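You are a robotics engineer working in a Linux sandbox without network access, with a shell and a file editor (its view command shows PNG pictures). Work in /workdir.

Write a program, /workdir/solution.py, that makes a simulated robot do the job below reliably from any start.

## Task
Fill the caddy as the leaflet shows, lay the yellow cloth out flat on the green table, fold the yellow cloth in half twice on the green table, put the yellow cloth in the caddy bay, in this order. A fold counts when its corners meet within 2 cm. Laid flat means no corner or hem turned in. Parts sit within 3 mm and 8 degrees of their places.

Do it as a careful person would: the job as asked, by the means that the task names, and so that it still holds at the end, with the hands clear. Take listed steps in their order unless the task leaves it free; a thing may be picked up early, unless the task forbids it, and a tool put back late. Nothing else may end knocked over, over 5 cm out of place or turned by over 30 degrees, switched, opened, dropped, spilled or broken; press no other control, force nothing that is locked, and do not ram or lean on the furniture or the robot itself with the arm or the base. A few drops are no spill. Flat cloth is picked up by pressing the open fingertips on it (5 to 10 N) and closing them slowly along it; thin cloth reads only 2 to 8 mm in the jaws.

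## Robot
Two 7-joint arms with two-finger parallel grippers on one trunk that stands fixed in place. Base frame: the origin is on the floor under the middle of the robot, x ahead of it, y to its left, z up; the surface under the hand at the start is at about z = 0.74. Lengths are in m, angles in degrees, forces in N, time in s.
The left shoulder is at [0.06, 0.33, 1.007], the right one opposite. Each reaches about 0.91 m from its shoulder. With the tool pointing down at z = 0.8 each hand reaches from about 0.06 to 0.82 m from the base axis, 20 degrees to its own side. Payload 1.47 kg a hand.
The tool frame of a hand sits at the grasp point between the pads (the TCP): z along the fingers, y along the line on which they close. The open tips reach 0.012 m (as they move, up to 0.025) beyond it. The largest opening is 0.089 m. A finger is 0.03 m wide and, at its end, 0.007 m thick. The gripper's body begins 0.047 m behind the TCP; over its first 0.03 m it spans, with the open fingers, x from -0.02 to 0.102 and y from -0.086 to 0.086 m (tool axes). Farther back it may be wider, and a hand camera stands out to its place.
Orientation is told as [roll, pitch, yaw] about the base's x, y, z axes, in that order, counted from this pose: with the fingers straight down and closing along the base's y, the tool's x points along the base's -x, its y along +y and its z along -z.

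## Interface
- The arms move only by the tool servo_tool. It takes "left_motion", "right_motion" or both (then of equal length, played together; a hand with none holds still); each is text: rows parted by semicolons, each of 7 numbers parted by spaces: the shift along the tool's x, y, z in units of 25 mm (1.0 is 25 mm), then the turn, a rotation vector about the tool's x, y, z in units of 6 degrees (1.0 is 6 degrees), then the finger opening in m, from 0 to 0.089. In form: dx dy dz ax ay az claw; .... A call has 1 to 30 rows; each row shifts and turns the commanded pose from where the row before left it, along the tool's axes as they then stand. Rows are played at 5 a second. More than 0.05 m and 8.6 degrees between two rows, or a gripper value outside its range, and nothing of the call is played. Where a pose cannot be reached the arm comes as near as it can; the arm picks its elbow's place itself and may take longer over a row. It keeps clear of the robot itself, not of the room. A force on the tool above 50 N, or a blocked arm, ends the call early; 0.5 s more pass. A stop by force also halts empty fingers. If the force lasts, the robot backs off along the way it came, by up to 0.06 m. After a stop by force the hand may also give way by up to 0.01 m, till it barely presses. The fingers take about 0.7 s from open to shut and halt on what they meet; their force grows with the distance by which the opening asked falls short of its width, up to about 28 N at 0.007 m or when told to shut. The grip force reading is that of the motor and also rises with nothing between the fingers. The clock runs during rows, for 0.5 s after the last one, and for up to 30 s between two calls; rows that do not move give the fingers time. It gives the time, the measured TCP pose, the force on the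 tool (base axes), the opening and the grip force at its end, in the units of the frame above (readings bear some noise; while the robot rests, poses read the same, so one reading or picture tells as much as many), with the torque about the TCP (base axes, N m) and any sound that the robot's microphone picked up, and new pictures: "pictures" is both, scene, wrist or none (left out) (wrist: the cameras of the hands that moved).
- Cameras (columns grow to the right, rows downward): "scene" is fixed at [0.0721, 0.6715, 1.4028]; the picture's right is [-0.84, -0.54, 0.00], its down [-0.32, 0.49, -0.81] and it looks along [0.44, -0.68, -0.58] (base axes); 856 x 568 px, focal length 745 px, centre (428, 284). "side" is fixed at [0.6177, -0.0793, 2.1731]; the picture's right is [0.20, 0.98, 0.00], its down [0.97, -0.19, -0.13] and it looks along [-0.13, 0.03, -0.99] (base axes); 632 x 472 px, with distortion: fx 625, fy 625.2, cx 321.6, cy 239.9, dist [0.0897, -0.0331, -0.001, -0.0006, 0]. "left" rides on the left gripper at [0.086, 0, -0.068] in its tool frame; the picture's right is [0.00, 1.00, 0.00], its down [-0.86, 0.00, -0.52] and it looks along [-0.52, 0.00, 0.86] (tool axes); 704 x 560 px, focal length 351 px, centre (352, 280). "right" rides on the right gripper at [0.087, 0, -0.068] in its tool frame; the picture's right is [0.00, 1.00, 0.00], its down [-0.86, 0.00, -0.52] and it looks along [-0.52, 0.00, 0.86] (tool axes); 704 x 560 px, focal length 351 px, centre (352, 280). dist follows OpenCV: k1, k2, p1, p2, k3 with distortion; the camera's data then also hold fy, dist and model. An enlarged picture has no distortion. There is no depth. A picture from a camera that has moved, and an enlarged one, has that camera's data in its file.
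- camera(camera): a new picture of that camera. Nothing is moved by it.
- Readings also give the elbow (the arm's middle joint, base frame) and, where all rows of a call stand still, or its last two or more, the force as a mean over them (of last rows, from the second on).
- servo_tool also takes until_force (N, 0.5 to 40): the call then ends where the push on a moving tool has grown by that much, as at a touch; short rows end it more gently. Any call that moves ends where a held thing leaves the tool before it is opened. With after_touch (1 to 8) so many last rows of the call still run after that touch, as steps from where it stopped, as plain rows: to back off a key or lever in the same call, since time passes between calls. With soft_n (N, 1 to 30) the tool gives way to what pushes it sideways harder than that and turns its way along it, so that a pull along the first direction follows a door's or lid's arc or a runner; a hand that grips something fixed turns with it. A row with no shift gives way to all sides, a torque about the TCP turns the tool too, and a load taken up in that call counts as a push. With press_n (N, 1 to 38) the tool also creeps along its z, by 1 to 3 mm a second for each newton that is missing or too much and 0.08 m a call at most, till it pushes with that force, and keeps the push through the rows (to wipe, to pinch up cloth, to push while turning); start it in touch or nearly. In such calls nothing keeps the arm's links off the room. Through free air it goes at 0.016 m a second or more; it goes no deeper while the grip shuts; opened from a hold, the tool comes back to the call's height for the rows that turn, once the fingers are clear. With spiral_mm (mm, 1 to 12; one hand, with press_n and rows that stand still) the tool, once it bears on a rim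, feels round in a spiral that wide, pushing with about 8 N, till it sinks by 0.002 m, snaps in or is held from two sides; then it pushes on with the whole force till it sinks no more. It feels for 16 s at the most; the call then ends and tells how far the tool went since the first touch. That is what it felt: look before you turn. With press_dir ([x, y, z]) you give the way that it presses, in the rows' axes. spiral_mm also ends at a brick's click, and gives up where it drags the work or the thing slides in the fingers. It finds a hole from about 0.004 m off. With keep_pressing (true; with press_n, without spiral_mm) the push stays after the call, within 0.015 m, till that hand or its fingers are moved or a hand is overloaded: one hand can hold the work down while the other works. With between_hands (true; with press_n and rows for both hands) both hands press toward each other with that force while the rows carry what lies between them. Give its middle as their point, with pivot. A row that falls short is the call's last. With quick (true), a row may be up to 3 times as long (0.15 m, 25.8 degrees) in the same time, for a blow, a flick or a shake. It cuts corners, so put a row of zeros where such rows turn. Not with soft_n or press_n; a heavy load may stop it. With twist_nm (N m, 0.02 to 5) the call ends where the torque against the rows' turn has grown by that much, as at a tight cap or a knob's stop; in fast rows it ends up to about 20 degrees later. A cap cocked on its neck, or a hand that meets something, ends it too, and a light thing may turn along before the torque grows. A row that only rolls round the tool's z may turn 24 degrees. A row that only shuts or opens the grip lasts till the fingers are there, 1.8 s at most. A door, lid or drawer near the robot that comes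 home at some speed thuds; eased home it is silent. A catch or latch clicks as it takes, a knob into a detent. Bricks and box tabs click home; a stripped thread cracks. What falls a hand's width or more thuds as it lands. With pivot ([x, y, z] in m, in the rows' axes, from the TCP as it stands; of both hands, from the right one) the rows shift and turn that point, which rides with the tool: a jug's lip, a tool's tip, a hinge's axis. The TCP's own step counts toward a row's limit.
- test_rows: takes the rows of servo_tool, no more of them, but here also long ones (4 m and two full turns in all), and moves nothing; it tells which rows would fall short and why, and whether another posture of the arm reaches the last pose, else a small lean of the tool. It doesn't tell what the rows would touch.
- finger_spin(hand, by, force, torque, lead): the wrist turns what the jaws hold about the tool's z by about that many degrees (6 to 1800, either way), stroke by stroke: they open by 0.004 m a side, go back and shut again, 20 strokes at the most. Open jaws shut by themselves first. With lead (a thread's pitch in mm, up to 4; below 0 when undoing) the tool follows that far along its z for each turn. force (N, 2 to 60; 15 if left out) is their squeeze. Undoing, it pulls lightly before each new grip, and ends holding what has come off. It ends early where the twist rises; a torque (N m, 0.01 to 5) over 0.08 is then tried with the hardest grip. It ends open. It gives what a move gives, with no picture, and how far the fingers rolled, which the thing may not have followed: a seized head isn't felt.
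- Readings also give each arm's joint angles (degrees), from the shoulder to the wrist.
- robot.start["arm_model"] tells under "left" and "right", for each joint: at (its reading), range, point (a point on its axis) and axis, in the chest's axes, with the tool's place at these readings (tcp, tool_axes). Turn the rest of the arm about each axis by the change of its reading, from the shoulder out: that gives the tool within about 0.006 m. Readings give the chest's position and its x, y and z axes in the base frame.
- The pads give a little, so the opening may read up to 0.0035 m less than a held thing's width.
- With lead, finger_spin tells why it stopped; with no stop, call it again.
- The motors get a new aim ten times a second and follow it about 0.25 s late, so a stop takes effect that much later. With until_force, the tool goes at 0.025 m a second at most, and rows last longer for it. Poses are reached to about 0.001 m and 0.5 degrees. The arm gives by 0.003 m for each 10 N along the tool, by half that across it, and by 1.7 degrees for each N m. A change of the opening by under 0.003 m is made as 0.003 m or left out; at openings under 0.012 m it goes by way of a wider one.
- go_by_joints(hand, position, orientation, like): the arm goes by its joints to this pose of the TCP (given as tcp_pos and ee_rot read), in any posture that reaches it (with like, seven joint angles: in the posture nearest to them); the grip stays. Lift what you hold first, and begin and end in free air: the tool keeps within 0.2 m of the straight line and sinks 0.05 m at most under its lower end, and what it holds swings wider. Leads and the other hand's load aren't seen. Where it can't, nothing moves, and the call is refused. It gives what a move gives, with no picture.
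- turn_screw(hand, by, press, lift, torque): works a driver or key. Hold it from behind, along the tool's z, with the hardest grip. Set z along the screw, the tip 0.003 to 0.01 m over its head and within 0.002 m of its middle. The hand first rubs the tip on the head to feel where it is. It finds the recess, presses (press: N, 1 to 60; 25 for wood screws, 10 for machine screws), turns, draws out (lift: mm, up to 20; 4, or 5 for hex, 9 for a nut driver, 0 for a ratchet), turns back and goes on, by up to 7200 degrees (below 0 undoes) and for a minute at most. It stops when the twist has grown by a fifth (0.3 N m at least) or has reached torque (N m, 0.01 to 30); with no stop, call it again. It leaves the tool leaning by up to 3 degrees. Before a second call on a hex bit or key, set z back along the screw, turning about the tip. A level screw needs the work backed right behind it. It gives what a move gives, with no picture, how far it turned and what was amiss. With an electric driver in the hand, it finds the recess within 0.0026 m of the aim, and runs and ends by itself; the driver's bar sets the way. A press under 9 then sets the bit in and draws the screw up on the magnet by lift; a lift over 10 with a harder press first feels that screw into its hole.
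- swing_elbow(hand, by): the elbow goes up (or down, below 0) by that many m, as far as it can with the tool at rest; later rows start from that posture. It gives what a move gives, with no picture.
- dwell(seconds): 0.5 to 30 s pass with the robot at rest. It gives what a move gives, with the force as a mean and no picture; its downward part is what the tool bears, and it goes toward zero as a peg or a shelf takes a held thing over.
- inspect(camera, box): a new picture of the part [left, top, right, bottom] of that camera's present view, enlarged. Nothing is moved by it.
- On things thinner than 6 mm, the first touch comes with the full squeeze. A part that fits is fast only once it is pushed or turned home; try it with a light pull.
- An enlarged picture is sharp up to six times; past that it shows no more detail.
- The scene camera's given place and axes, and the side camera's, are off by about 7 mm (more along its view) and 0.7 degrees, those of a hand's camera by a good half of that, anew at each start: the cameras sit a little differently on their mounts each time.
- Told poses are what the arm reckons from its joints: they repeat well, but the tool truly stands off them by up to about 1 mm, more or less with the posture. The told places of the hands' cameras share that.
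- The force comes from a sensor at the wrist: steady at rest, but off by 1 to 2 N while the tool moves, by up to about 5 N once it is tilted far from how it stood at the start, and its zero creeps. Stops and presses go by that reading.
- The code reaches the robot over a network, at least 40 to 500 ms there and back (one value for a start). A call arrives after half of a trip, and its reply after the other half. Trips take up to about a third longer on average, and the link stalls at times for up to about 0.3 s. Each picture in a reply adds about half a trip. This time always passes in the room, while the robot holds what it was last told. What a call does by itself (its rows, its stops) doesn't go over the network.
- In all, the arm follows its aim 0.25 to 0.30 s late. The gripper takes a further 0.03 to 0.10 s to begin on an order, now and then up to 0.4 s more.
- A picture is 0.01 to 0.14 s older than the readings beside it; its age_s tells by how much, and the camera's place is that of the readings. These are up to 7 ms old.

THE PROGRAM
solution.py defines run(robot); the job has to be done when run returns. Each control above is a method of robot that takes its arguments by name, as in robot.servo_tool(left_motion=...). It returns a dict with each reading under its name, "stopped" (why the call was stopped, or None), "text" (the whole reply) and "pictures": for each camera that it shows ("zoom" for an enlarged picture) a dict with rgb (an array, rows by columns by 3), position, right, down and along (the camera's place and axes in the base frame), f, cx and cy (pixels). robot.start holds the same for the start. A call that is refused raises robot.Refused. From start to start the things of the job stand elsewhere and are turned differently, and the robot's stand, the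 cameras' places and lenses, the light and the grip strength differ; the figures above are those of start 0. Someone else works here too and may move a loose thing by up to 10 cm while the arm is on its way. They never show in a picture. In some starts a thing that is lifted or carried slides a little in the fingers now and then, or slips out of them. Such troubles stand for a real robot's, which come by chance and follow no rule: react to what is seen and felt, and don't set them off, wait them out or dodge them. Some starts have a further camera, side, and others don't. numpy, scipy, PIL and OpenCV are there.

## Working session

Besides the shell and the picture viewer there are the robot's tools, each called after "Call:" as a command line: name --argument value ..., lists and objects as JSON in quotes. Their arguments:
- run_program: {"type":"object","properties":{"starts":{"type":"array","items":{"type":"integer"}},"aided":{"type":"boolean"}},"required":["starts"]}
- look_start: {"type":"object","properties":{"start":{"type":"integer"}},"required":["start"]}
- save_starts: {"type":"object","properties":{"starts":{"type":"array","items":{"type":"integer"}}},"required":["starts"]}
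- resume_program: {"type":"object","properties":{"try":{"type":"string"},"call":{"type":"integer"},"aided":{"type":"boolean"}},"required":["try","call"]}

Start 0 reads:
clock: 0.0
left_tcp_pos: [0.3792, 0.0972, 1.069]
left_ee_rot: [0.0, 0.0, 0.0]
left_contact_force: [0.0, 0.0, 0.0]
left_torque: [0.0, 0.0, 0.0]
left_grip_width: 0.0887
left_grasp_force: 0.0
left_joint angles: [43.4, -16.4, -6.2, 117.0, -1.8, 79.4, -142.2]
left_elbow: [0.0401, 0.357, 1.303]
right_tcp_pos: [0.3993, -0.2336, 1.0573]
right_ee_rot: [0.0, -0.1, 0.0]
right_contact_force: [0.0, 0.0, 0.0]
right_torque: [0.0, 0.0, 0.0]
right_grip_width: 0.0887
right_grasp_force: 0.0
right_joint angles: [76.2, -38.5, -43.9, 124.6, -25.7, 85.6, -138.7]
right_elbow: [0.0589, -0.487, 1.2601]
chest position: [0.0001, -0.0, 1.0072]
chest axes: [[1.0, -0.0002, 0.0], [0.0002, 1.0, 0.0], [0.0, 0.0, 1.0]]
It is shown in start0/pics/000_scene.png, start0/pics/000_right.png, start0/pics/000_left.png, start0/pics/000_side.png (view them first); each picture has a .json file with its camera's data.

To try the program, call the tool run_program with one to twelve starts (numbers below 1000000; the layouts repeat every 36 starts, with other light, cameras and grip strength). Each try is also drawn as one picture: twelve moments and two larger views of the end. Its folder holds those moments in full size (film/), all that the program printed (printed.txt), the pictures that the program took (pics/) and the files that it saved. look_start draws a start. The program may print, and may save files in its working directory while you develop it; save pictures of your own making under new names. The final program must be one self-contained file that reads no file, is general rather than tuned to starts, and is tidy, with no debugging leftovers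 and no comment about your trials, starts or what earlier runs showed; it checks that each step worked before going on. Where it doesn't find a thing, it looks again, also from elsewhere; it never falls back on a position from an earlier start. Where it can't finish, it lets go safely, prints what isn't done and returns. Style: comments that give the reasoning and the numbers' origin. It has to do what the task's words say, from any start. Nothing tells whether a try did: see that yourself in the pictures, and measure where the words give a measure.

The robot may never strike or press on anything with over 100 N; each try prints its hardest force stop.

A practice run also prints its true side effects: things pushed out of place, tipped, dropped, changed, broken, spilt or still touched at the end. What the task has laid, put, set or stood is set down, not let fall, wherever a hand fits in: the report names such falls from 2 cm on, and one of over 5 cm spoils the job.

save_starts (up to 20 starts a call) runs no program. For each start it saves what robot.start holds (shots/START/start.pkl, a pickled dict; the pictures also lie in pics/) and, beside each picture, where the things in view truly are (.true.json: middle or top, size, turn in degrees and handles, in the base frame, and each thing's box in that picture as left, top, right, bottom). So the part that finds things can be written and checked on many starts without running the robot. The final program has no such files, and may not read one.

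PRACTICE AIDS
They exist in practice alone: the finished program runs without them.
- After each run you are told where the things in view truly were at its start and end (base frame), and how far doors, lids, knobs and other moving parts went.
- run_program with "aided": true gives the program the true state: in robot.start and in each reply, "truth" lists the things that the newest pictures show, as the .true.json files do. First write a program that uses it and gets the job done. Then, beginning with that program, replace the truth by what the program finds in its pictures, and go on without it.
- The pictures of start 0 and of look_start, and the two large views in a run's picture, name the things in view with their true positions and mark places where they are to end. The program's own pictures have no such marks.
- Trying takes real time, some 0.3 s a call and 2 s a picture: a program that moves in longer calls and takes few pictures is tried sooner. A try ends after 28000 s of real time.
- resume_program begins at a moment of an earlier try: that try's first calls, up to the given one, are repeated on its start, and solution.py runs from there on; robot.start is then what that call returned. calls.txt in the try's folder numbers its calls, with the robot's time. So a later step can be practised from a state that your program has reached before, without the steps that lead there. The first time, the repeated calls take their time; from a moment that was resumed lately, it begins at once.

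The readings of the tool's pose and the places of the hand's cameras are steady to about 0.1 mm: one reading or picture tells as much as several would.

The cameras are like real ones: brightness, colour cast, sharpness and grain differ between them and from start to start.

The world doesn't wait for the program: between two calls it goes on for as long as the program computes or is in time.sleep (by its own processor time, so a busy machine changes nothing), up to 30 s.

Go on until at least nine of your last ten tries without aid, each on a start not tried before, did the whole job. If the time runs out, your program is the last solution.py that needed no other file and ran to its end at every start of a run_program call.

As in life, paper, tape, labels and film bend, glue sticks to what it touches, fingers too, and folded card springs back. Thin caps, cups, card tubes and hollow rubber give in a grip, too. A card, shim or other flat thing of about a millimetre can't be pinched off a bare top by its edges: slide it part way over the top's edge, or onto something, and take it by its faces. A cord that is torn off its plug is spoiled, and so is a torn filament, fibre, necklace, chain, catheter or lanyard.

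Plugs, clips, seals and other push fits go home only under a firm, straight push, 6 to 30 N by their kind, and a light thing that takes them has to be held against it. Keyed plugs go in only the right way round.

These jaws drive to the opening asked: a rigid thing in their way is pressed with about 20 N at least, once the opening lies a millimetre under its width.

```bash
cd /workdir; ls -laR . | head -60; cat start0/pics/*.json; nproc; free -g; python3 -V
```

```text
.:
total 16
drwxr-xr-x  4 agent agent 4096 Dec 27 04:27 .
drwxr-xr-x 22 root  root  4096 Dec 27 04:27 ..
drwxr-xr-x  2 agent agent 4096 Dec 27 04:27 pics
drwxr-xr-x  3 agent agent 4096 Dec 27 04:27 start0

./pics:
total 8
drwxr-xr-x 2 agent agent 4096 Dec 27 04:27 .
drwxr-xr-x 4 agent agent 4096 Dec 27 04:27 ..

./start0:
total 12
drwxr-xr-x 3 agent agent 4096 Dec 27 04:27 .
drwxr-xr-x 4 agent agent 4096 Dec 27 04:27 ..
drwxr-xr-x 2 agent agent 4096 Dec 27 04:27 pics

./start0/pics:
total 2036
drwxr-xr-x 2 agent agent   4096 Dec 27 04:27 .
drwxr-xr-x 3 agent agent   4096 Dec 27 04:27 ..
-rw-r--r-- 1 agent agent    194 Jan  1  1970 000_left.json
-rw-r--r-- 1 agent agent 549090 Jan  1  1970 000_left.png
-rw-r--r-- 1 agent agent    193 Jan  1  1970 000_right.json
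-rw-r--r-- 1 agent agent 532079 Jan  1  1970 000_right.png
-rw-r--r-- 1 agent agent    197 Jan  1  1970 000_scene.json
-rw-r--r-- 1 agent agent 592062 Jan  1  1970 000_scene.png
-rw-r--r-- 1 agent agent    276 Jan  1  1970 000_side.json
-rw-r--r-- 1 agent agent 379983 Jan  1  1970 000_side.png
{"position": [0.2925, 0.0965, 1.1372], "right": [-0.001, 1.0, 0.0008], "down": [0.8556, 0.0004, 0.5177], "along": [0.5177, 0.0012, -0.8556], "f": 350.7, "cx": 352.0, "cy": 280.0, "age_s": 0.038}{"position": [0.3128, -0.2335, 1.1247], "right": [-0.0, 1.0, 0.0013], "down": [0.8551, -0.0006, 0.5185], "along": [0.5185, 0.001, -0.8551], "f": 350.7, "cx": 352.0, "cy": 280.0, "age_s": 0.023}{"position": [0.0721, 0.6715, 1.4028], "right": [-0.8385, -0.5449, 0.0], "down": [-0.318, 0.4894, -0.812], "along": [0.4424, -0.6808, -0.5837], "f": 745.0, "cx": 428.0, "cy": 284.0, "age_s": 0.044}{"position": [0.6177, -0.0793, 2.1731], "right": [0.196, 0.9806, 0.0], "down": [0.9718, -0.1943, -0.1335], "along": [-0.1309, 0.0262, -0.9911], "f": 625.0, "cx": 321.6, "cy": 239.9, "fy": 625.2, "dist": [0.0897, -0.0331, -0.001, -0.0006, 0], "model": "radial", "age_s": 0.038}2
               total        used        free      shared  buff/cache   available
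Mem:               3           0           3           0           0           3
Swap:              0           0           0
Python 3.13.15
```

View /workdir/start0/pics/000_scene.png

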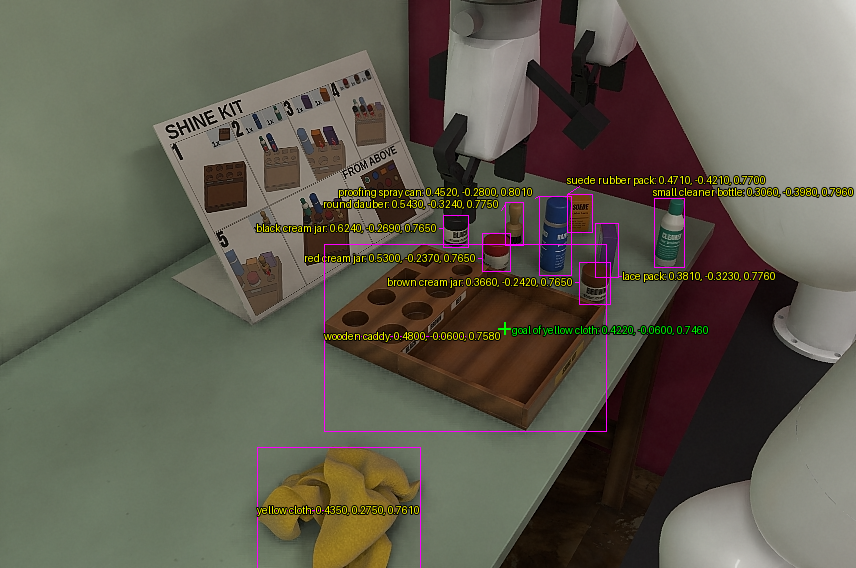

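View /workdir/start0/pics/000_side.png

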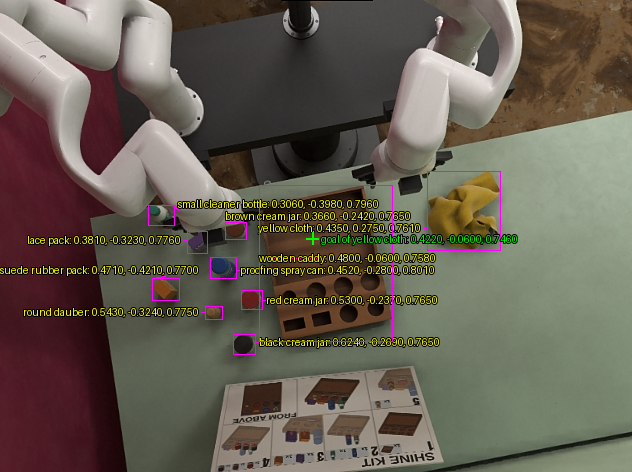

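View /workdir/start0/pics/000_left.png

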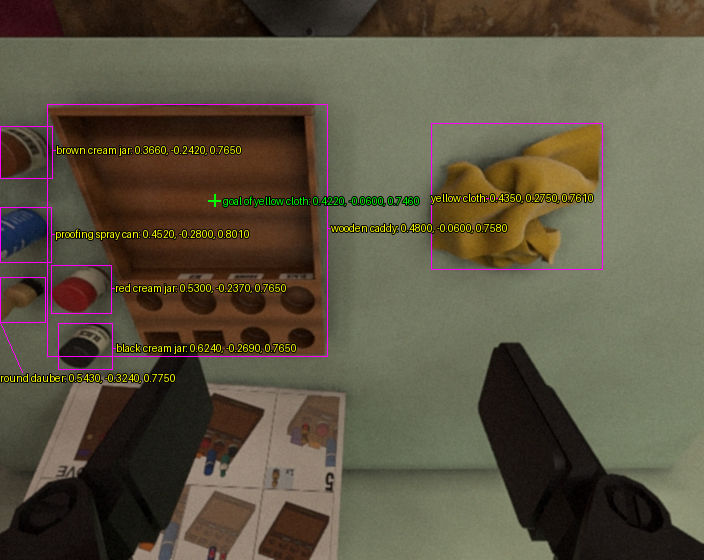

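View /workdir/start0/pics/000_right.png

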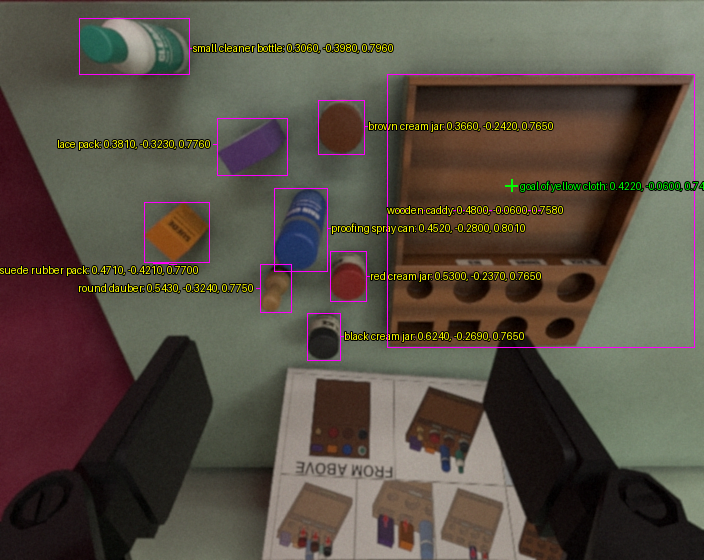

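Call:
save_starts --starts '[0,1,2,3,4,5,6,7,8,9,10,11,12,13,14,15,16,17,18,19]'

```text
shots/0: start.pkl, pics/000_scene.true.json, pics/000_right.true.json, pics/000_left.true.json, pics/000_side.true.json
shots/1: start.pkl, pics/000_scene.true.json, pics/000_right.true.json, pics/000_left.true.json, pics/000_side.true.json
shots/2: start.pkl, pics/000_scene.true.json, pics/000_right.true.json, pics/000_left.true.json, pics/000_side.true.json
shots/3: start.pkl, pics/000_scene.true.json, pics/000_right.true.json, pics/000_left.true.json, pics/000_side.true.json
shots/4: start.pkl, pics/000_scene.true.json, pics/000_right.true.json, pics/000_left.true.json, pics/000_side.true.json
shots/5: start.pkl, pics/000_scene.true.json, pics/000_right.true.json, pics/000_left.true.json, pics/000_side.true.json
shots/6: start.pkl, pics/000_scene.true.json, pics/000_right.true.json, pics/000_left.true.json, pics/000_side.true.json
shots/7: start.pkl, pics/000_scene.true.json, pics/000_right.true.json, pics/000_left.true.json, pics/000_side.true.json
shots/8: start.pkl, pics/000_scene.true.json, pics/000_right.true.json, pics/000_left.true.json, pics/000_side.true.json
shots/9: start.pkl, pics/000_scene.true.json, pics/000_right.true.json, pics/000_left.true.json, pics/000_side.true.json
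shots/10: start.pkl, pics/000_scene.true.json, pics/000_right.true.json, pics/000_left.true.json, pics/000_side.true.json
shots/11: start.pkl, pics/000_scene.true.json, pics/000_right.true.json, pics/000_left.true.json, pics/000_side.true.json
shots/12: start.pkl, pics/000_scene.true.json, pics/000_right.true.json, pics/000_left.true.json, pics/000_side.true.json
shots/13: start.pkl, pics/000_scene.true.json, pics/000_right.true.json, pics/000_left.true.json, pics/000_side.true.json
shots/14: start.pkl, pics/000_scene.true.json, pics/000_right.true.json, pics/000_left.true.json, pics/000_side.true.json
shots/15: start.pkl, pics/000_scene.true.json, pics/000_right.true.json, pics/000_left.true.json, pics/000_side.true.json
shots/16: start.pkl, pics/000_scene.true.json, pics/000_right.true.json, pics/000_left.true.json, pics/000_side.true.json
shots/17: start.pkl, pics/000_scene.true.json, pics/000_right.true.json, pics/000_left.true.json, pics/000_side.true.json
shots/18: start.pkl, pics/000_scene.true.json, pics/000_right.true.json, pics/000_left.true.json, pics/000_side.true.json
shots/19: start.pkl, pics/000_scene.true.json, pics/000_right.true.json, pics/000_left.true.json, pics/000_side.true.json
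```

```bash
cd /workdir; ls shots/0 shots/0/pics; python3 -c "
import pickle,json
s=pickle.load(open('shots/0/start.pkl','rb'))
for k,v in s.items():
    if k=='pictures':
        for c,p in v.items(): print(c,{a:(b.shape if hasattr(b,'shape') and b.size>10 else b) for a,b in p.items()})
    else: print(k,':',v)
"; cat shots/0/pics/000_side.true.json; pip list 2>/dev/null
```

```text
shots/0:
pics
start.pkl

shots/0/pics:
000_left.json
000_left.png
000_left.true.json
000_right.json
000_right.png
000_right.true.json
000_scene.json
000_scene.png
000_scene.true.json
000_side.json
000_side.png
000_side.true.json
stopped : None
text : clock: 0.0
left_tcp_pos: [0.3792, 0.0972, 1.069]
left_ee_rot: [0.0, 0.0, 0.0]
left_contact_force: [0.0, 0.0, 0.0]
left_torque: [0.0, 0.0, 0.0]
left_grip_width: 0.0887
left_grasp_force: 0.0
left_joint angles: [43.4, -16.4, -6.2, 117.0, -1.8, 79.4, -142.2]
left_elbow: [0.0401, 0.357, 1.303]
right_tcp_pos: [0.3993, -0.2336, 1.0573]
right_ee_rot: [0.0, -0.1, 0.0]
right_contact_force: [0.0, 0.0, 0.0]
right_torque: [0.0, 0.0, 0.0]
right_grip_width: 0.0887
right_grasp_force: 0.0
right_joint angles: [76.2, -38.5, -43.9, 124.6, -25.7, 85.6, -138.7]
right_elbow: [0.0589, -0.487, 1.2601]
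chest position: [0.0001, -0.0, 1.0072]
chest axes: [[1.0, -0.0002, 0.0], [0.0002, 1.0, 0.0], [0.0, 0.0, 1.0]]
clock : 0.0
left_tcp_pos : [0.3792, 0.0972, 1.069]
left_ee_rot : [0.0, 0.0, 0.0]
left_contact_force : [0.0, 0.0, 0.0]
left_torque : [0.0, 0.0, 0.0]
left_grip_width : 0.0887
left_grasp_force : 0.0
left_joint angles : [43.4, -16.4, -6.2, 117.0, -1.8, 79.4, -142.2]
left_elbow : [0.0401, 0.357, 1.303]
right_tcp_pos : [0.3993, -0.2336, 1.0573]
right_ee_rot : [0.0, -0.1, 0.0]
right_contact_force : [0.0, 0.0, 0.0]
right_torque : [0.0, 0.0, 0.0]
right_grip_width : 0.0887
right_grasp_force : 0.0
right_joint angles : [76.2, -38.5, -43.9, 124.6, -25.7, 85.6, -138.7]
right_elbow : [0.0589, -0.487, 1.2601]
chest position : [0.0001, -0.0, 1.0072]
chest axes : [[1.0, -0.0002, 0.0], [0.0002, 1.0, 0.0], [0.0, 0.0, 1.0]]
scene {'position': array([0.0721, 0.6715, 1.4028]), 'right': array([-0.8385, -0.5449,  0.    ]), 'down': array([-0.318 ,  0.4894, -0.812 ]), 'along': array([ 0.4424, -0.6808, -0.5837]), 'f': 745.0, 'cx': 428.0, 'cy': 284.0, 'age_s': 0.044, 'rgb': (568, 856, 3)}
right {'position': array([ 0.3128, -0.2335,  1.1247]), 'right': array([-0.    ,  1.    ,  0.0013]), 'down': array([ 8.551e-01, -6.000e-04,  5.185e-01]), 'along': array([ 0.5185,  0.001 , -0.8551]), 'f': 350.7, 'cx': 352.0, 'cy': 280.0, 'age_s': 0.023, 'rgb': (560, 704, 3)}
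left {'position': array([0.2925, 0.0965, 1.1372]), 'right': array([-1.e-03,  1.e+00,  8.e-04]), 'down': array([8.556e-01, 4.000e-04, 5.177e-01]), 'along': array([ 0.5177,  0.0012, -0.8556]), 'f': 350.7, 'cx': 352.0, 'cy': 280.0, 'age_s': 0.038, 'rgb': (560, 704, 3)}
side {'position': array([ 0.6177, -0.0793,  2.1731]), 'right': array([0.196 , 0.9806, 0.    ]), 'down': array([ 0.9718, -0.1943, -0.1335]), 'along': array([-0.1309,  0.0262, -0.9911]), 'f': 625.0, 'cx': 321.6, 'cy': 239.9, 'fy': 625.2, 'dist': array([ 0.0897, -0.0331, -0.001 , -0.0006,  0.    ]), 'model': 'radial', 'age_s': 0.038, 'rgb': (472, 632, 3)}
arm_model : {'left': {'at': [43.37, -16.44, -6.2, 116.97, -1.77, 79.35, -142.25], 'range': [[-175.0, 175.0], [-116.0, 118.0], [-175.0, 175.0], [-3.0, 181.0], [-175.0, 175.0], [-95.0, 178.0], [-175.0, 175.0]], 'point': [[0.06, 0.33, 0.0], [0.06, 0.33, 0.0], [-0.0003, 0.387, 0.281], [0.04, 0.3567, 0.2958], [0.319, 0.1438, 0.3088], [0.319, 0.1438, 0.3088], [0.3791, 0.0972, 0.2119]], 'axis': [[0.0, 0.0, -1.0], [0.6867, 0.727, 0.0], [0.2058, -0.1944, -0.9591], [0.6073, 0.7939, -0.0306], [-0.7772, 0.6016, 0.1842], [0.6121, 0.7908, -0.0003], [-0.0003, 0.0006, 1.0]], 'slides': [False, False, False, False, False, False, False], 'tcp': [0.3791, 0.0971, 0.0621], 'tool_axes': [[-1.0, -0.0002, -0.0003], [-0.0002, 1.0, -0.0006], [0.0003, -0.0006, -1.0]]}, 'right': {'at': [76.21, -38.49, -43.94, 124.55, -25.71, 85.64, -138.72], 'range': [[-175.0, 175.0], [-116.0, 118.0], [-175.0, 175.0], [-3.0, 181.0], [-175.0, 175.0], [-95.0, 178.0], [-175.0, 175.0]], 'point': [[0.06, -0.33, 0.0], [0.06, -0.33, 0.0], [0.0165, -0.5071, 0.2293], [0.059, -0.4871, 0.2529], [0.3418, -0.2837, 0.2969], [0.3418, -0.2837, 0.2969], [0.3991, -0.2336, 0.2]], 'axis': [[0.0, 0.0, 1.0], [-0.9712, 0.2384, 0.0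], [-0.1484, -0.6045, 0.7827], [-0.5698, 0.6991, 0.4319], [0.7498, 0.6574, -0.0748], [-0.6593, 0.7519, -0.0008], [0.0014, 0.0002, -1.0]], 'slides': [False, False, False, False, False, False, False], 'tcp': [0.3993, -0.2336, 0.0502], 'tool_axes': [[-1.0, 0.0006, -0.0014], [0.0006, 1.0, 0.0002], [0.0014, 0.0002, -1.0]]}}
{"time_s": 0.0, "things": [{"name": "black cream jar", "centre": [0.624, -0.269, 0.765], "size": [0.041, 0.041, 0.05], "yaw": 148.0, "tilt": 0, "foot_top_z": [0.74, 0.79], "box": [233, 334, 255, 354]}, {"name": "brown cream jar", "centre": [0.366, -0.242, 0.765], "size": [0.041, 0.041, 0.05], "yaw": 126.0, "tilt": 0, "foot_top_z": [0.74, 0.79], "box": [225, 222, 246, 239]}, {"name": "red cream jar", "centre": [0.53, -0.237, 0.765], "size": [0.041, 0.041, 0.05], "yaw": -140.0, "tilt": 0, "foot_top_z": [0.74, 0.79], "box": [241, 290, 262, 309]}, {"name": "round dauber", "centre": [0.543, -0.324, 0.775], "size": [0.029, 0.029, 0.07], "yaw": -176.0, "tilt": 0, "foot_top_z": [0.74, 0.81], "box": [205, 306, 222, 319]}, {"name": "small cleaner bottle", "centre": [0.306, -0.398, 0.796], "size": [0.034, 0.034, 0.112], "yaw": -63.0, "tilt": 0, "foot_top_z": [0.74, 0.852], "box": [148, 205, 174, 225]}, {"name": "proofing spray can", "centre": [0.452, -0.28, 0.801], "size": [0.038, 0.038, 0.122], "yaw": -170.0, "tilt": 0, "foot_top_z": [0.74, 0.862], "box": [210, 257, 236, 278]}, {"name": "suede rubber pack", "centre": [0.471, -0.421, 0.77], "size": [0.038, 0.026, 0.06], "yaw": 37.0, "tilt": 0, "foot_top_z": [0.74, 0.8], "box": [152, 278, 179, 300]}, {"name": "lace pack", "centre": [0.381, -0.323, 0.776], "size": [0.044, 0.022, 0.072], "yaw": -64.0, "tilt": 0, "foot_top_z": [0.74, 0.812], "box": [187, 231, 207, 253]}, {"name": "yellow cloth", "centre": [0.435, 0.275,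 0.761], "corners": [[0.489, 0.199, 0.741], [0.502, 0.338, 0.75], [0.344, 0.357, 0.741], [0.386, 0.203, 0.751]], "top_z": 0.801, "own_corners": [[0.502, 0.338, 0.75], [0.496, 0.23, 0.741], [0.489, 0.199, 0.741], [0.344, 0.357, 0.741]], "lies_open": 0.23, "box": [427, 171, 500, 250]}, {"name": "green table", "top": [0.62, 0.08, 0.74], "size": [1.28, 0.68], "yaw": -90.0}, {"name": "caddy bay", "top": [0.422, -0.06, 0.746], "size": [0.232, 0.18], "yaw": -90.0}, {"name": "wooden caddy", "centre": [0.48, -0.06, 0.758], "size": [0.246, 0.309, 0.036], "yaw": -90.0, "tilt": 0, "foot_top_z": [0.74, 0.776], "box": [259, 185, 392, 341]}]}
```

Call:
save_starts --starts '[20,21,22,23,24,25,26,27,28,29,30,31,32,33,34,35]'

```text
shots/20: start.pkl, pics/000_scene.true.json, pics/000_right.true.json, pics/000_left.true.json, pics/000_side.true.json
shots/21: start.pkl, pics/000_scene.true.json, pics/000_right.true.json, pics/000_left.true.json, pics/000_side.true.json
shots/22: start.pkl, pics/000_scene.true.json, pics/000_right.true.json, pics/000_left.true.json, pics/000_side.true.json
shots/23: start.pkl, pics/000_scene.true.json, pics/000_right.true.json, pics/000_left.true.json, pics/000_side.true.json
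shots/24: start.pkl, pics/000_scene.true.json, pics/000_right.true.json, pics/000_left.true.json, pics/000_side.true.json
shots/25: start.pkl, pics/000_scene.true.json, pics/000_right.true.json, pics/000_left.true.json, pics/000_side.true.json
shots/26: start.pkl, pics/000_scene.true.json, pics/000_right.true.json, pics/000_left.true.json, pics/000_side.true.json
shots/27: start.pkl, pics/000_scene.true.json, pics/000_right.true.json, pics/000_left.true.json, pics/000_side.true.json
shots/28: start.pkl, pics/000_scene.true.json, pics/000_right.true.json, pics/000_left.true.json, pics/000_side.true.json
shots/29: start.pkl, pics/000_scene.true.json, pics/000_right.true.json, pics/000_left.true.json, pics/000_side.true.json
shots/30: start.pkl, pics/000_scene.true.json, pics/000_right.true.json, pics/000_left.true.json, pics/000_side.true.json
shots/31: start.pkl, pics/000_scene.true.json, pics/000_right.true.json, pics/000_left.true.json, pics/000_side.true.json
shots/32: start.pkl, pics/000_scene.true.json, pics/000_right.true.json, pics/000_left.true.json, pics/000_side.true.json
shots/33: start.pkl, pics/000_scene.true.json, pics/000_right.true.json, pics/000_left.true.json, pics/000_side.true.json
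shots/34: start.pkl, pics/000_scene.true.json, pics/000_right.true.json, pics/000_left.true.json, pics/000_side.true.json
shots/35: start.pkl, pics/000_scene.true.json, pics/000_right.true.json, pics/000_left.true.json, pics/000_side.true.json
```

```bash
cd /workdir; python3 -c "
import cv2,numpy,scipy,PIL; print(cv2.__version__,numpy.__version__,scipy.__version__,PIL.__version__)
import importlib
for m in ['matplotlib','sklearn','skimage','torch','mujoco','numba']:
    try: importlib.import_module(m); print(m,'yes')
    except Exception as e: print(m,'no')
"; which gcc g++ cc; mkdir -p tools v; cat > tools/mont.py <<'E'
import sys,cv2,numpy as np
def mont(ims,cols,w,out,labels=None):
    t=[]
    for i,im in enumerate(ims):
        if isinstance(im,str): lab=im; im=cv2.imread(im)
        else: lab=str(i)
        if labels: lab=labels[i]
        h=int(im.shape[0]*w/im.shape[1]); im=cv2.resize(im,(w,h),interpolation=cv2.INTER_AREA if w<im.shape[1] else cv2.INTER_CUBIC)
        cv2.putText(im,lab[-32:],(3,14),0,0.45,(0,255,255),1); t.append(im)
    H=max(i.shape[0] for i in t)
    t=[np.pad(i,((0,H-i.shape[0]),(0,0),(0,0))) for i in t]
    while len(t)%cols: t.append(np.zeros_like(t[0]))
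    cv2.imwrite(out,np.vstack([np.hstack(t[i:i+cols]) for i in range(0,len(t),cols)]))
if __name__=='__main__':
    mont(sys.argv[4:],int(sys.argv[2]),int(sys.argv[3]),sys.argv[1])
E
python3 tools/mont.py v/a.png 4 480 shots/{0..15}/pics/000_scene.png
```

```text
4.12.0 2.3.5 1.16.1 12.3.0
matplotlib no
sklearn no
skimage no
torch no
mujoco yes
numba nowhich: no gcc in (/usr/local/sbin:/usr/local/bin:/usr/sbin:/usr/bin:/sbin:/bin)
which: no g++ in (/usr/local/sbin:/usr/local/bin:/usr/sbin:/usr/bin:/sbin:/bin)
which: no cc in (/usr/local/sbin:/usr/local/bin:/usr/sbin:/usr/bin:/sbin:/bin)
```

View /workdir/v/a.png

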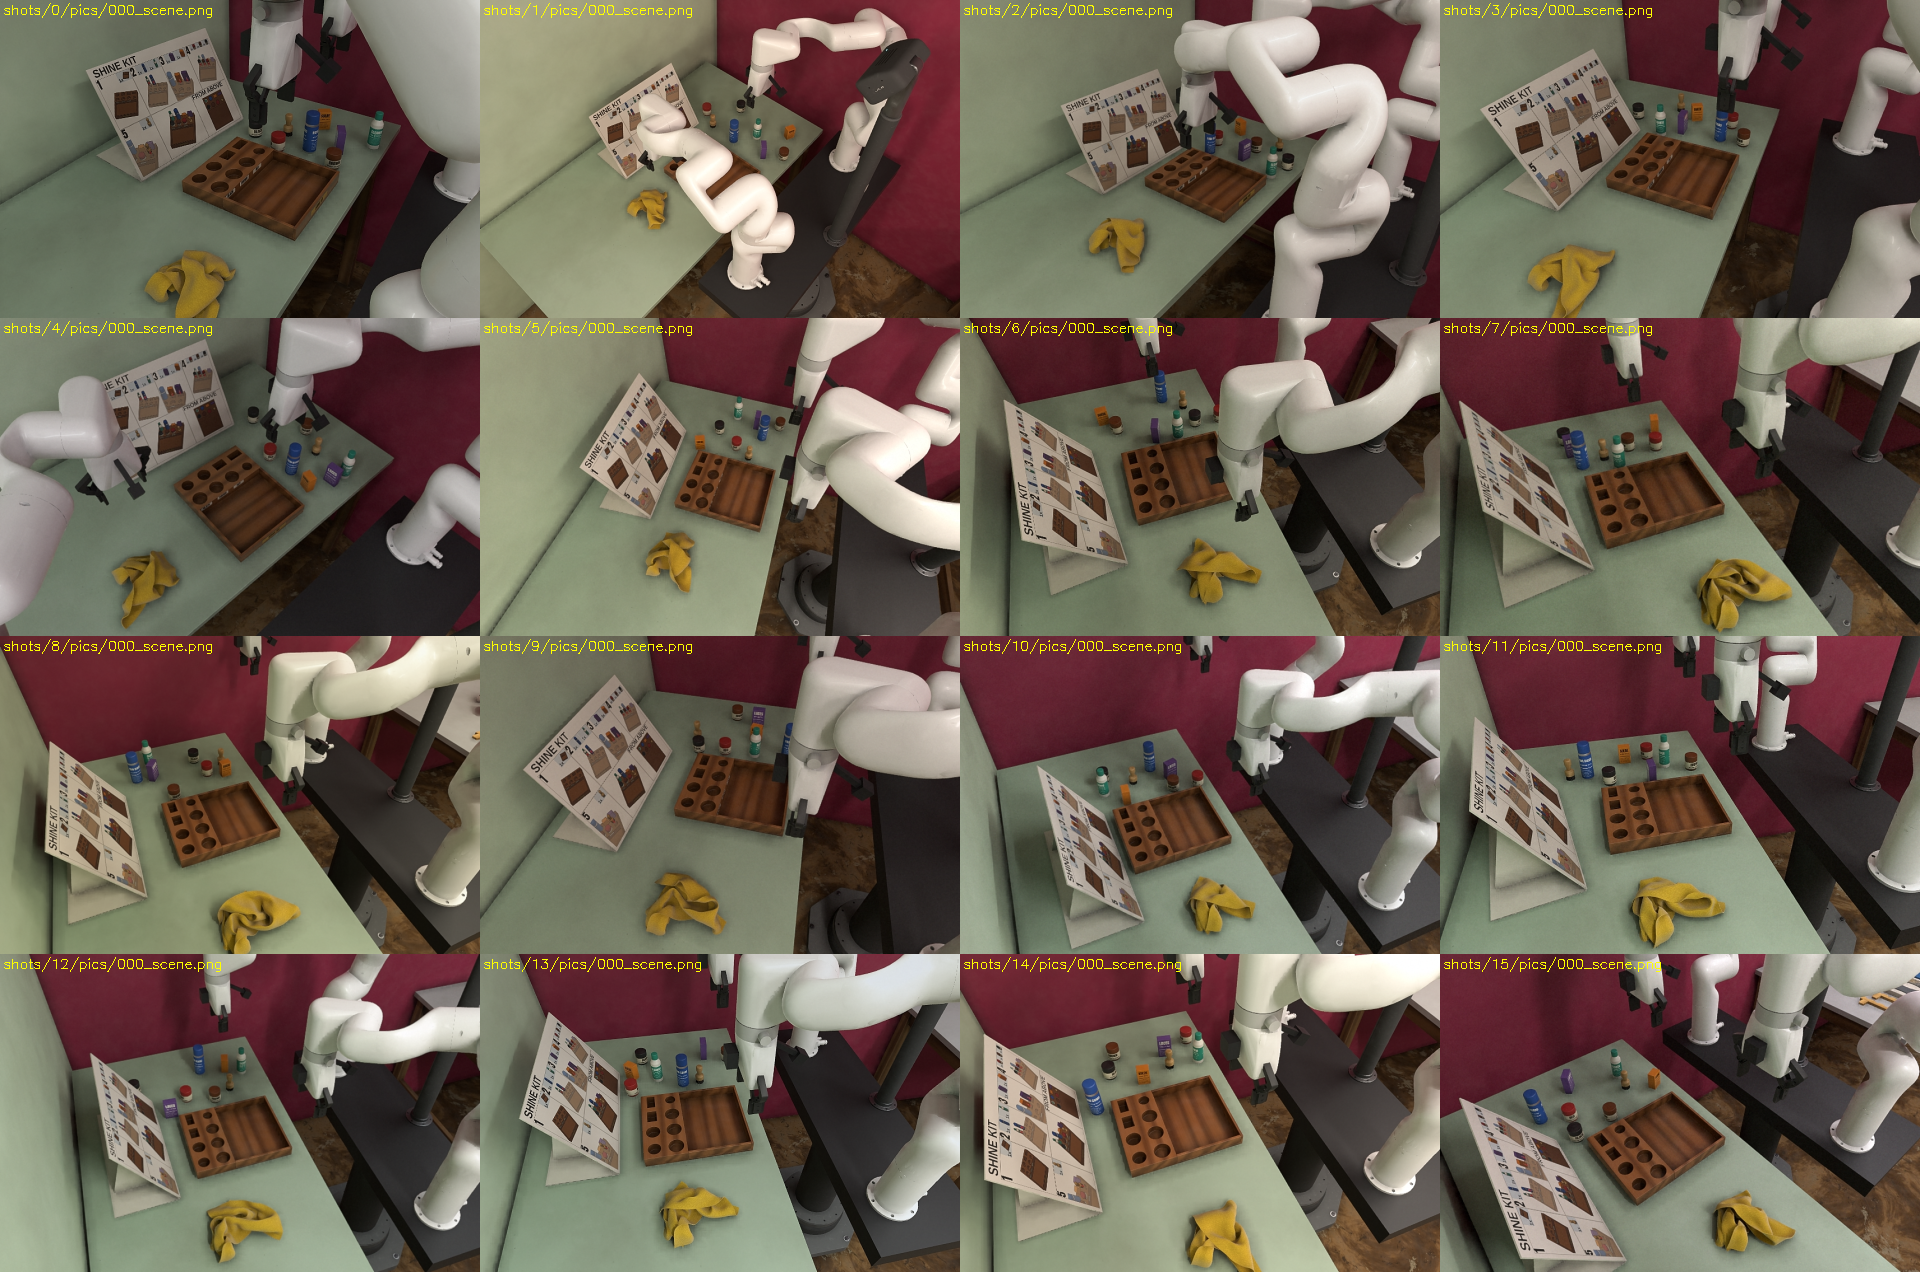

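```bash
cd /workdir; cat > tools/tr.py <<'E'
import json,glob,pickle
def truth(s):
    d={}
    for f in glob.glob(f'/workdir/shots/{s}/pics/*.true.json'):
        for t in json.load(open(f))['things']: d[t['name']]=t
    return d
def start(s): return pickle.load(open(f'/workdir/shots/{s}/start.pkl','rb'))
E
python3 -c "
import sys; sys.path.insert(0,'tools')
from tr import *
import numpy as np
names=set()
for s in range(36):
    d=truth(s); st=start(s); names|=set(d)
    c=d['wooden caddy']; t=d['green table']; cl=d['yellow cloth']
    print(s,'T',t['top'],t['size'],t['yaw'],'C',c['centre'][:2],c['size'],c['yaw'],'cl',cl['centre'][:2],cl['lies_open'],'side' in st['pictures'],len(d),st['chest position'],st['left_tcp_pos'],st['right_tcp_pos'])
print(names)
for n in sorted(names):
    a=[truth(s)[n] for s in range(36) if n in truth(s)]
    if 'centre' in a[0]:
        c=np.array([x['centre'] for x in a]); print(n,c.min(0),c.max(0),set(tuple(x.get('size',[])) for x in a),set(x.get('tilt') for x in a))
"

```

```text
0 T [0.62, 0.08, 0.74] [1.28, 0.68] -90.0 C [0.48, -0.06] [0.246, 0.309, 0.036] -90.0 cl [0.435, 0.275] 0.23 True 12 [0.0001, -0.0, 1.0072] [0.3792, 0.0972, 1.069] [0.3993, -0.2336, 1.0573]
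1 T [0.57, 0.23, 0.74] [1.28, 0.68] -90.0 C [0.43, 0.09] [0.246, 0.309, 0.036] -90.0 cl [0.51, 0.366] 0.21 True 13 [0.0, 0.0, 1.0072] [0.4765, 0.2992, 1.0158] [0.3754, -0.1116, 1.069]
2 T [0.67, 0.13, 0.74] [1.28, 0.68] -90.0 C [0.53, -0.01] [0.246, 0.309, 0.036] -90.0 cl [0.561, 0.349] 0.23 True 12 [-0.0, -0.0, 1.007] [0.4315, 0.1674, 1.0316] [0.4382, -0.1506, 1.0528]
3 T [0.67, 0.18, 0.74] [1.28, 0.68] -90.0 C [0.53, 0.04] [0.246, 0.309, 0.036] -90.0 cl [0.6, 0.43] 0.22 True 12 [0.0, 0.0001, 1.0071] [0.3572, 0.1612, 1.094] [0.3709, -0.1252, 1.0784]
4 T [0.62, 0.08, 0.74] [1.28, 0.68] -90.0 C [0.48, -0.06] [0.246, 0.309, 0.036] -90.0 cl [0.448, 0.281] 0.21 True 13 [-0.0001, -0.0, 1.0069] [0.5577, 0.217, 0.9883] [0.4305, -0.1702, 1.0224]
5 T [0.72, 0.08, 0.74] [1.28, 0.68] -90.0 C [0.58, -0.06] [0.246, 0.309, 0.036] -90.0 cl [0.675, 0.236] 0.22 True 12 [-0.0, -0.0, 1.007] [0.3767, 0.1069, 1.0884] [0.4195, -0.1956, 1.0713]
6 T [0.67, 0.08, 0.74] [1.28, 0.68] -90.0 C [0.53, -0.06] [0.246, 0.309, 0.036] -90.0 cl [0.539, 0.249] 0.2 True 13 [0.0001, 0.0, 1.0069] [0.4815, 0.2059, 0.9983] [0.543, -0.2906, 0.9969]
7 T [0.72, 0.08, 0.74] [1.28, 0.68] -90.0 C [0.58, -0.06] [0.246, 0.309, 0.036] -90.0 cl [0.527, 0.28] 0.21 True 13 [-0.0, -0.0001, 1.007] [0.4593, 0.1884, 1.0255] [0.5751, -0.2262, 0.9885]
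8 T [0.67, 0.03, 0.74] [1.28, 0.68] -90.0 C [0.53, -0.11] [0.246, 0.309, 0.036] -90.0 cl [0.581, 0.231] 0.21 True 12 [0.0001, -0.0001, 1.0069] [0.4514, 0.1014, 1.0387] [0.2331, -0.5673, 1.0365]
9 T [0.72, 0.08, 0.74] [1.28, 0.68] -90.0 C [0.58, -0.06] [0.246, 0.309, 0.036] -90.0 cl [0.634, 0.314] 0.21 True 12 [0.0001, 0.0001, 1.007] [0.419, 0.1956, 1.0086] [0.4205, -0.1938, 1.0709]
10 T [0.67, 0.03, 0.74] [1.28, 0.68] -90.0 C [0.53, -0.11] [0.246, 0.309, 0.036] -90.0 cl [0.523, 0.193] 0.21 True 12 [-0.0001, 0.0001, 1.0071] [0.3845, 0.0717, 1.0665] [0.2467, -0.5569, 1.0466]
11 T [0.67, 0.13, 0.74] [1.28, 0.68] -90.0 C [0.53, -0.01] [0.246, 0.309, 0.036] -90.0 cl [0.595, 0.303] 0.2 True 12 [0.0001, 0.0001, 1.007] [0.4276, 0.1758, 1.0509] [0.4207, -0.1916, 1.0813]
12 T [0.67, 0.03, 0.74] [1.28, 0.68] -90.0 C [0.53, -0.11] [0.246, 0.309, 0.036] -90.0 cl [0.628, 0.207] 0.27 True 12 [-0.0, -0.0002, 1.0071] [0.3815, 0.0868, 1.0604] [0.4919, -0.3802, 1.0158]
13 T [0.67, 0.13, 0.74] [1.28, 0.68] -90.0 C [0.53, -0.01] [0.246, 0.309, 0.036] -90.0 cl [0.587, 0.274] 0.2 True 12 [-0.0001, -0.0002, 1.0071] [0.4277, 0.1772, 1.0467] [0.4215, -0.1923, 1.0714]
14 T [0.67, 0.13, 0.74] [1.28, 0.68] -90.0 C [0.53, -0.01] [0.246, 0.309, 0.036] -90.0 cl [0.538, 0.337] 0.21 True 12 [0.0001, 0.0, 1.0071] [0.4279, 0.1763, 1.0672] [0.4184, -0.1994, 1.0415]
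15 T [0.67, 0.13, 0.74] [1.28, 0.68] -90.0 C [0.53, -0.01] [0.246, 0.309, 0.036] -90.0 cl [0.515, 0.311] 0.21 True 12 [0.0001, 0.0001, 1.007] [0.4138, 0.2073, 1.0756] [0.4319, -0.1671, 1.0617]
16 T [0.57, 0.13, 0.74] [1.28, 0.68] -90.0 C [0.43, -0.01] [0.246, 0.309, 0.036] -90.0 cl [0.432, 0.283] 0.22 True 13 [0.0001, -0.0001, 1.0068] [0.4318, 0.167, 1.0224] [0.4381, -0.1498, 1.0565]
17 T [0.62, 0.08, 0.74] [1.28, 0.68] -90.0 C [0.48, -0.06] [0.246, 0.309, 0.036] -90.0 cl [0.557, 0.289] 0.21 True 12 [0.0, 0.0, 1.007] [0.4493, 0.1135, 1.0129] [0.3942, -0.242, 1.0662]
18 T [0.72, 0.03, 0.74] [1.28, 0.68] -90.0 C [0.58, -0.11] [0.246, 0.309, 0.036] -90.0 cl [0.629, 0.224] 0.22 True 12 [0.0001, -0.0001, 1.007] [0.445, 0.1279, 1.0047] [0.2501, -0.5541, 1.0648]
19 T [0.67, 0.08, 0.74] [1.28, 0.68] -90.0 C [0.53, -0.06] [0.246, 0.309, 0.036] -90.0 cl [0.563, 0.249] 0.22 True 12 [0.0, 0.0001, 1.007] [0.3812, 0.0884, 1.0737] [0.3929, -0.2443, 1.081]
20 T [0.67, -0.02, 0.74] [1.28, 0.68] -90.0 C [0.53, -0.16] [0.246, 0.309, 0.036] -90.0 cl [0.597, 0.209] 0.2 True 12 [-0.0001, 0.0002, 1.0071] [0.449, 0.1123, 1.0318] [0.4177, -0.3256, 1.0934]
21 T [0.62, -0.02, 0.74] [1.28, 0.68] -90.0 C [0.48, -0.16] [0.246, 0.309, 0.036] -90.0 cl [0.539, 0.158] 0.21 True 13 [-0.0, 0.0001, 1.007] [0.5161, 0.0122, 0.9843] [0.3821, -0.2617, 1.0941]
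22 T [0.77, -0.17, 0.74] [1.28, 0.68] -90.0 C [0.63, -0.31] [0.246, 0.309, 0.036] -90.0 cl [0.606, 0.038] 0.21 True 12 [0.0, 0.0001, 1.0069] [0.4597, -0.0525, 1.0214] [0.4291, -0.4759, 1.0161]
23 T [0.67, 0.18, 0.74] [1.28, 0.68] -90.0 C [0.53, 0.04] [0.246, 0.309, 0.036] -90.0 cl [0.609, 0.356] 0.22 True 12 [-0.0, 0.0001, 1.007] [0.4829, 0.3219, 1.0169] [0.3695, -0.1284, 1.087]
24 T [0.67, 0.18, 0.74] [1.28, 0.68] -90.0 C [0.53, 0.04] [0.246, 0.309, 0.036] -90.0 cl [0.541, 0.348] 0.21 True 12 [0.0001, 0.0, 1.0069] [0.4149, 0.2051, 1.0618] [0.3684, -0.1328, 1.077]
25 T [0.72, -0.02, 0.74] [1.28, 0.68] -90.0 C [0.58, -0.16] [0.246, 0.309, 0.036] -90.0 cl [0.595, 0.113] 0.21 True 12 [0.0, 0.0, 1.007] [0.3811, 0.0894, 1.0654] [0.4166, -0.2847, 1.0936]
26 T [0.67, 0.13, 0.74] [1.28, 0.68] -90.0 C [0.53, -0.01] [0.246, 0.309, 0.036] -90.0 cl [0.594, 0.306] 0.2 True 13 [-0.0001, 0.0, 1.0067] [0.4085, 0.2176, 1.0673] [0.4373, -0.1516, 1.0043]
27 T [0.62, 0.08, 0.74] [1.28, 0.68] -90.0 C [0.48, -0.06] [0.246, 0.309, 0.036] -90.0 cl [0.54, 0.241] 0.22 True 13 [-0.0, -0.0001, 1.0071] [0.425, 0.1832, 1.0828] [0.4783, -0.2041, 0.9888]
28 T [0.62, 0.13, 0.74] [1.28, 0.68] -90.0 C [0.48, -0.01] [0.246, 0.309, 0.036] -90.0 cl [0.484, 0.299] 0.22 True 13 [0.0, 0.0, 1.0069] [0.4371, 0.1516, 1.0666] [0.409, -0.2158, 1.0815]
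29 T [0.67, -0.07, 0.74] [1.28, 0.68] -90.0 C [0.53, -0.21] [0.246, 0.309, 0.036] -90.0 cl [0.538, 0.152] 0.23 True 13 [-0.0001, 0.0, 1.0069] [0.4618, 0.0289, 1.0017] [0.4435, -0.3291, 1.0321]
30 T [0.62, 0.08, 0.74] [1.28, 0.68] -90.0 C [0.48, -0.06] [0.246, 0.309, 0.036] -90.0 cl [0.441, 0.274] 0.22 True 13 [-0.0, 0.0, 1.0072] [0.4316, 0.1668, 1.0586] [0.5823, -0.2912, 0.9997]
31 T [0.77, 0.08, 0.74] [1.28, 0.68] -90.0 C [0.63, -0.06] [0.246, 0.309, 0.036] -90.0 cl [0.697, 0.337] 0.2 True 12 [-0.0001, -0.0, 1.007] [0.4294, 0.1742, 1.0304] [0.2613, -0.5435, 1.0403]
32 T [0.77, 0.13, 0.74] [1.28, 0.68] -90.0 C [0.63, -0.01] [0.246, 0.309, 0.036] -90.0 cl [0.625, 0.32] 0.21 True 12 [-0.0001, -0.0001, 1.0069] [0.4416, 0.1382, 1.0141] [0.3674, -0.1362, 1.0925]
33 T [0.67, 0.13, 0.74] [1.28, 0.68] -90.0 C [0.53, -0.01] [0.246, 0.309, 0.036] -90.0 cl [0.53, 0.315] 0.22 True 12 [0.0, 0.0001, 1.007] [0.4397, 0.1435, 1.0155] [0.4281, -0.1762, 1.0251]
34 T [0.72, 0.13, 0.74] [1.28, 0.68] -90.0 C [0.58, -0.01] [0.246, 0.309, 0.036] -90.0 cl [0.556, 0.308] 0.22 True 12 [0.0001, 0.0, 1.007] [0.4719, 0.244, 0.9902] [0.433, -0.1656, 1.0441]
35 T [0.57, 0.13, 0.74] [1.28, 0.68] -90.0 C [0.43, -0.01] [0.246, 0.309, 0.036] -90.0 cl [0.428, 0.387] 0.2 True 12 [0.0001, 0.0003, 1.007] [0.4149, 0.2047, 1.0604] [0.4275, -0.1773, 1.071]
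{'black cream jar', 'wooden caddy', 'lace pack', 'leaflet', 'small cleaner bottle', 'yellow cloth', 'proofing spray can', 'red cream jar', 'round dauber', 'suede rubber pack', 'caddy bay', 'green table', 'brown cream jar'}
black cream jar [ 0.358 -0.51   0.765] [ 0.839 -0.165  0.765] {(0.041, 0.041, 0.05)} {0}
brown cream jar [ 0.263 -0.503  0.765] [ 0.752 -0.174  0.765] {(0.041, 0.041, 0.05)} {0}
lace pack [ 0.317 -0.618  0.776] [ 0.911 -0.126  0.776] {(0.044, 0.022, 0.072)} {0}
leaflet [ 0.762 -0.142  0.873] [0.894 0.126 0.873] {(0.42, 0.193, 0.265)} {0}
proofing spray can [ 0.325 -0.546  0.801] [ 0.822 -0.108  0.801] {(0.038, 0.038, 0.122)} {0}
red cream jar [ 0.296 -0.572  0.765] [ 0.782 -0.135  0.765] {(0.041, 0.041, 0.05)} {0}
round dauber [ 0.284 -0.527  0.775] [ 0.831 -0.112  0.775] {(0.029, 0.029, 0.07)} {0}
small cleaner bottle [ 0.306 -0.658  0.796] [ 0.721 -0.107  0.796] {(0.034, 0.034, 0.112)} {0}
suede rubber pack [ 0.312 -0.695  0.77 ] [ 0.742 -0.179  0.77 ] {(0.038, 0.026, 0.06)} {0}
wooden caddy [ 0.43  -0.31   0.758] [0.63  0.09  0.758] {(0.246, 0.309, 0.036)} {0}
yellow cloth [0.428 0.038 0.759] [0.697 0.43  0.764] {()} {None}
```

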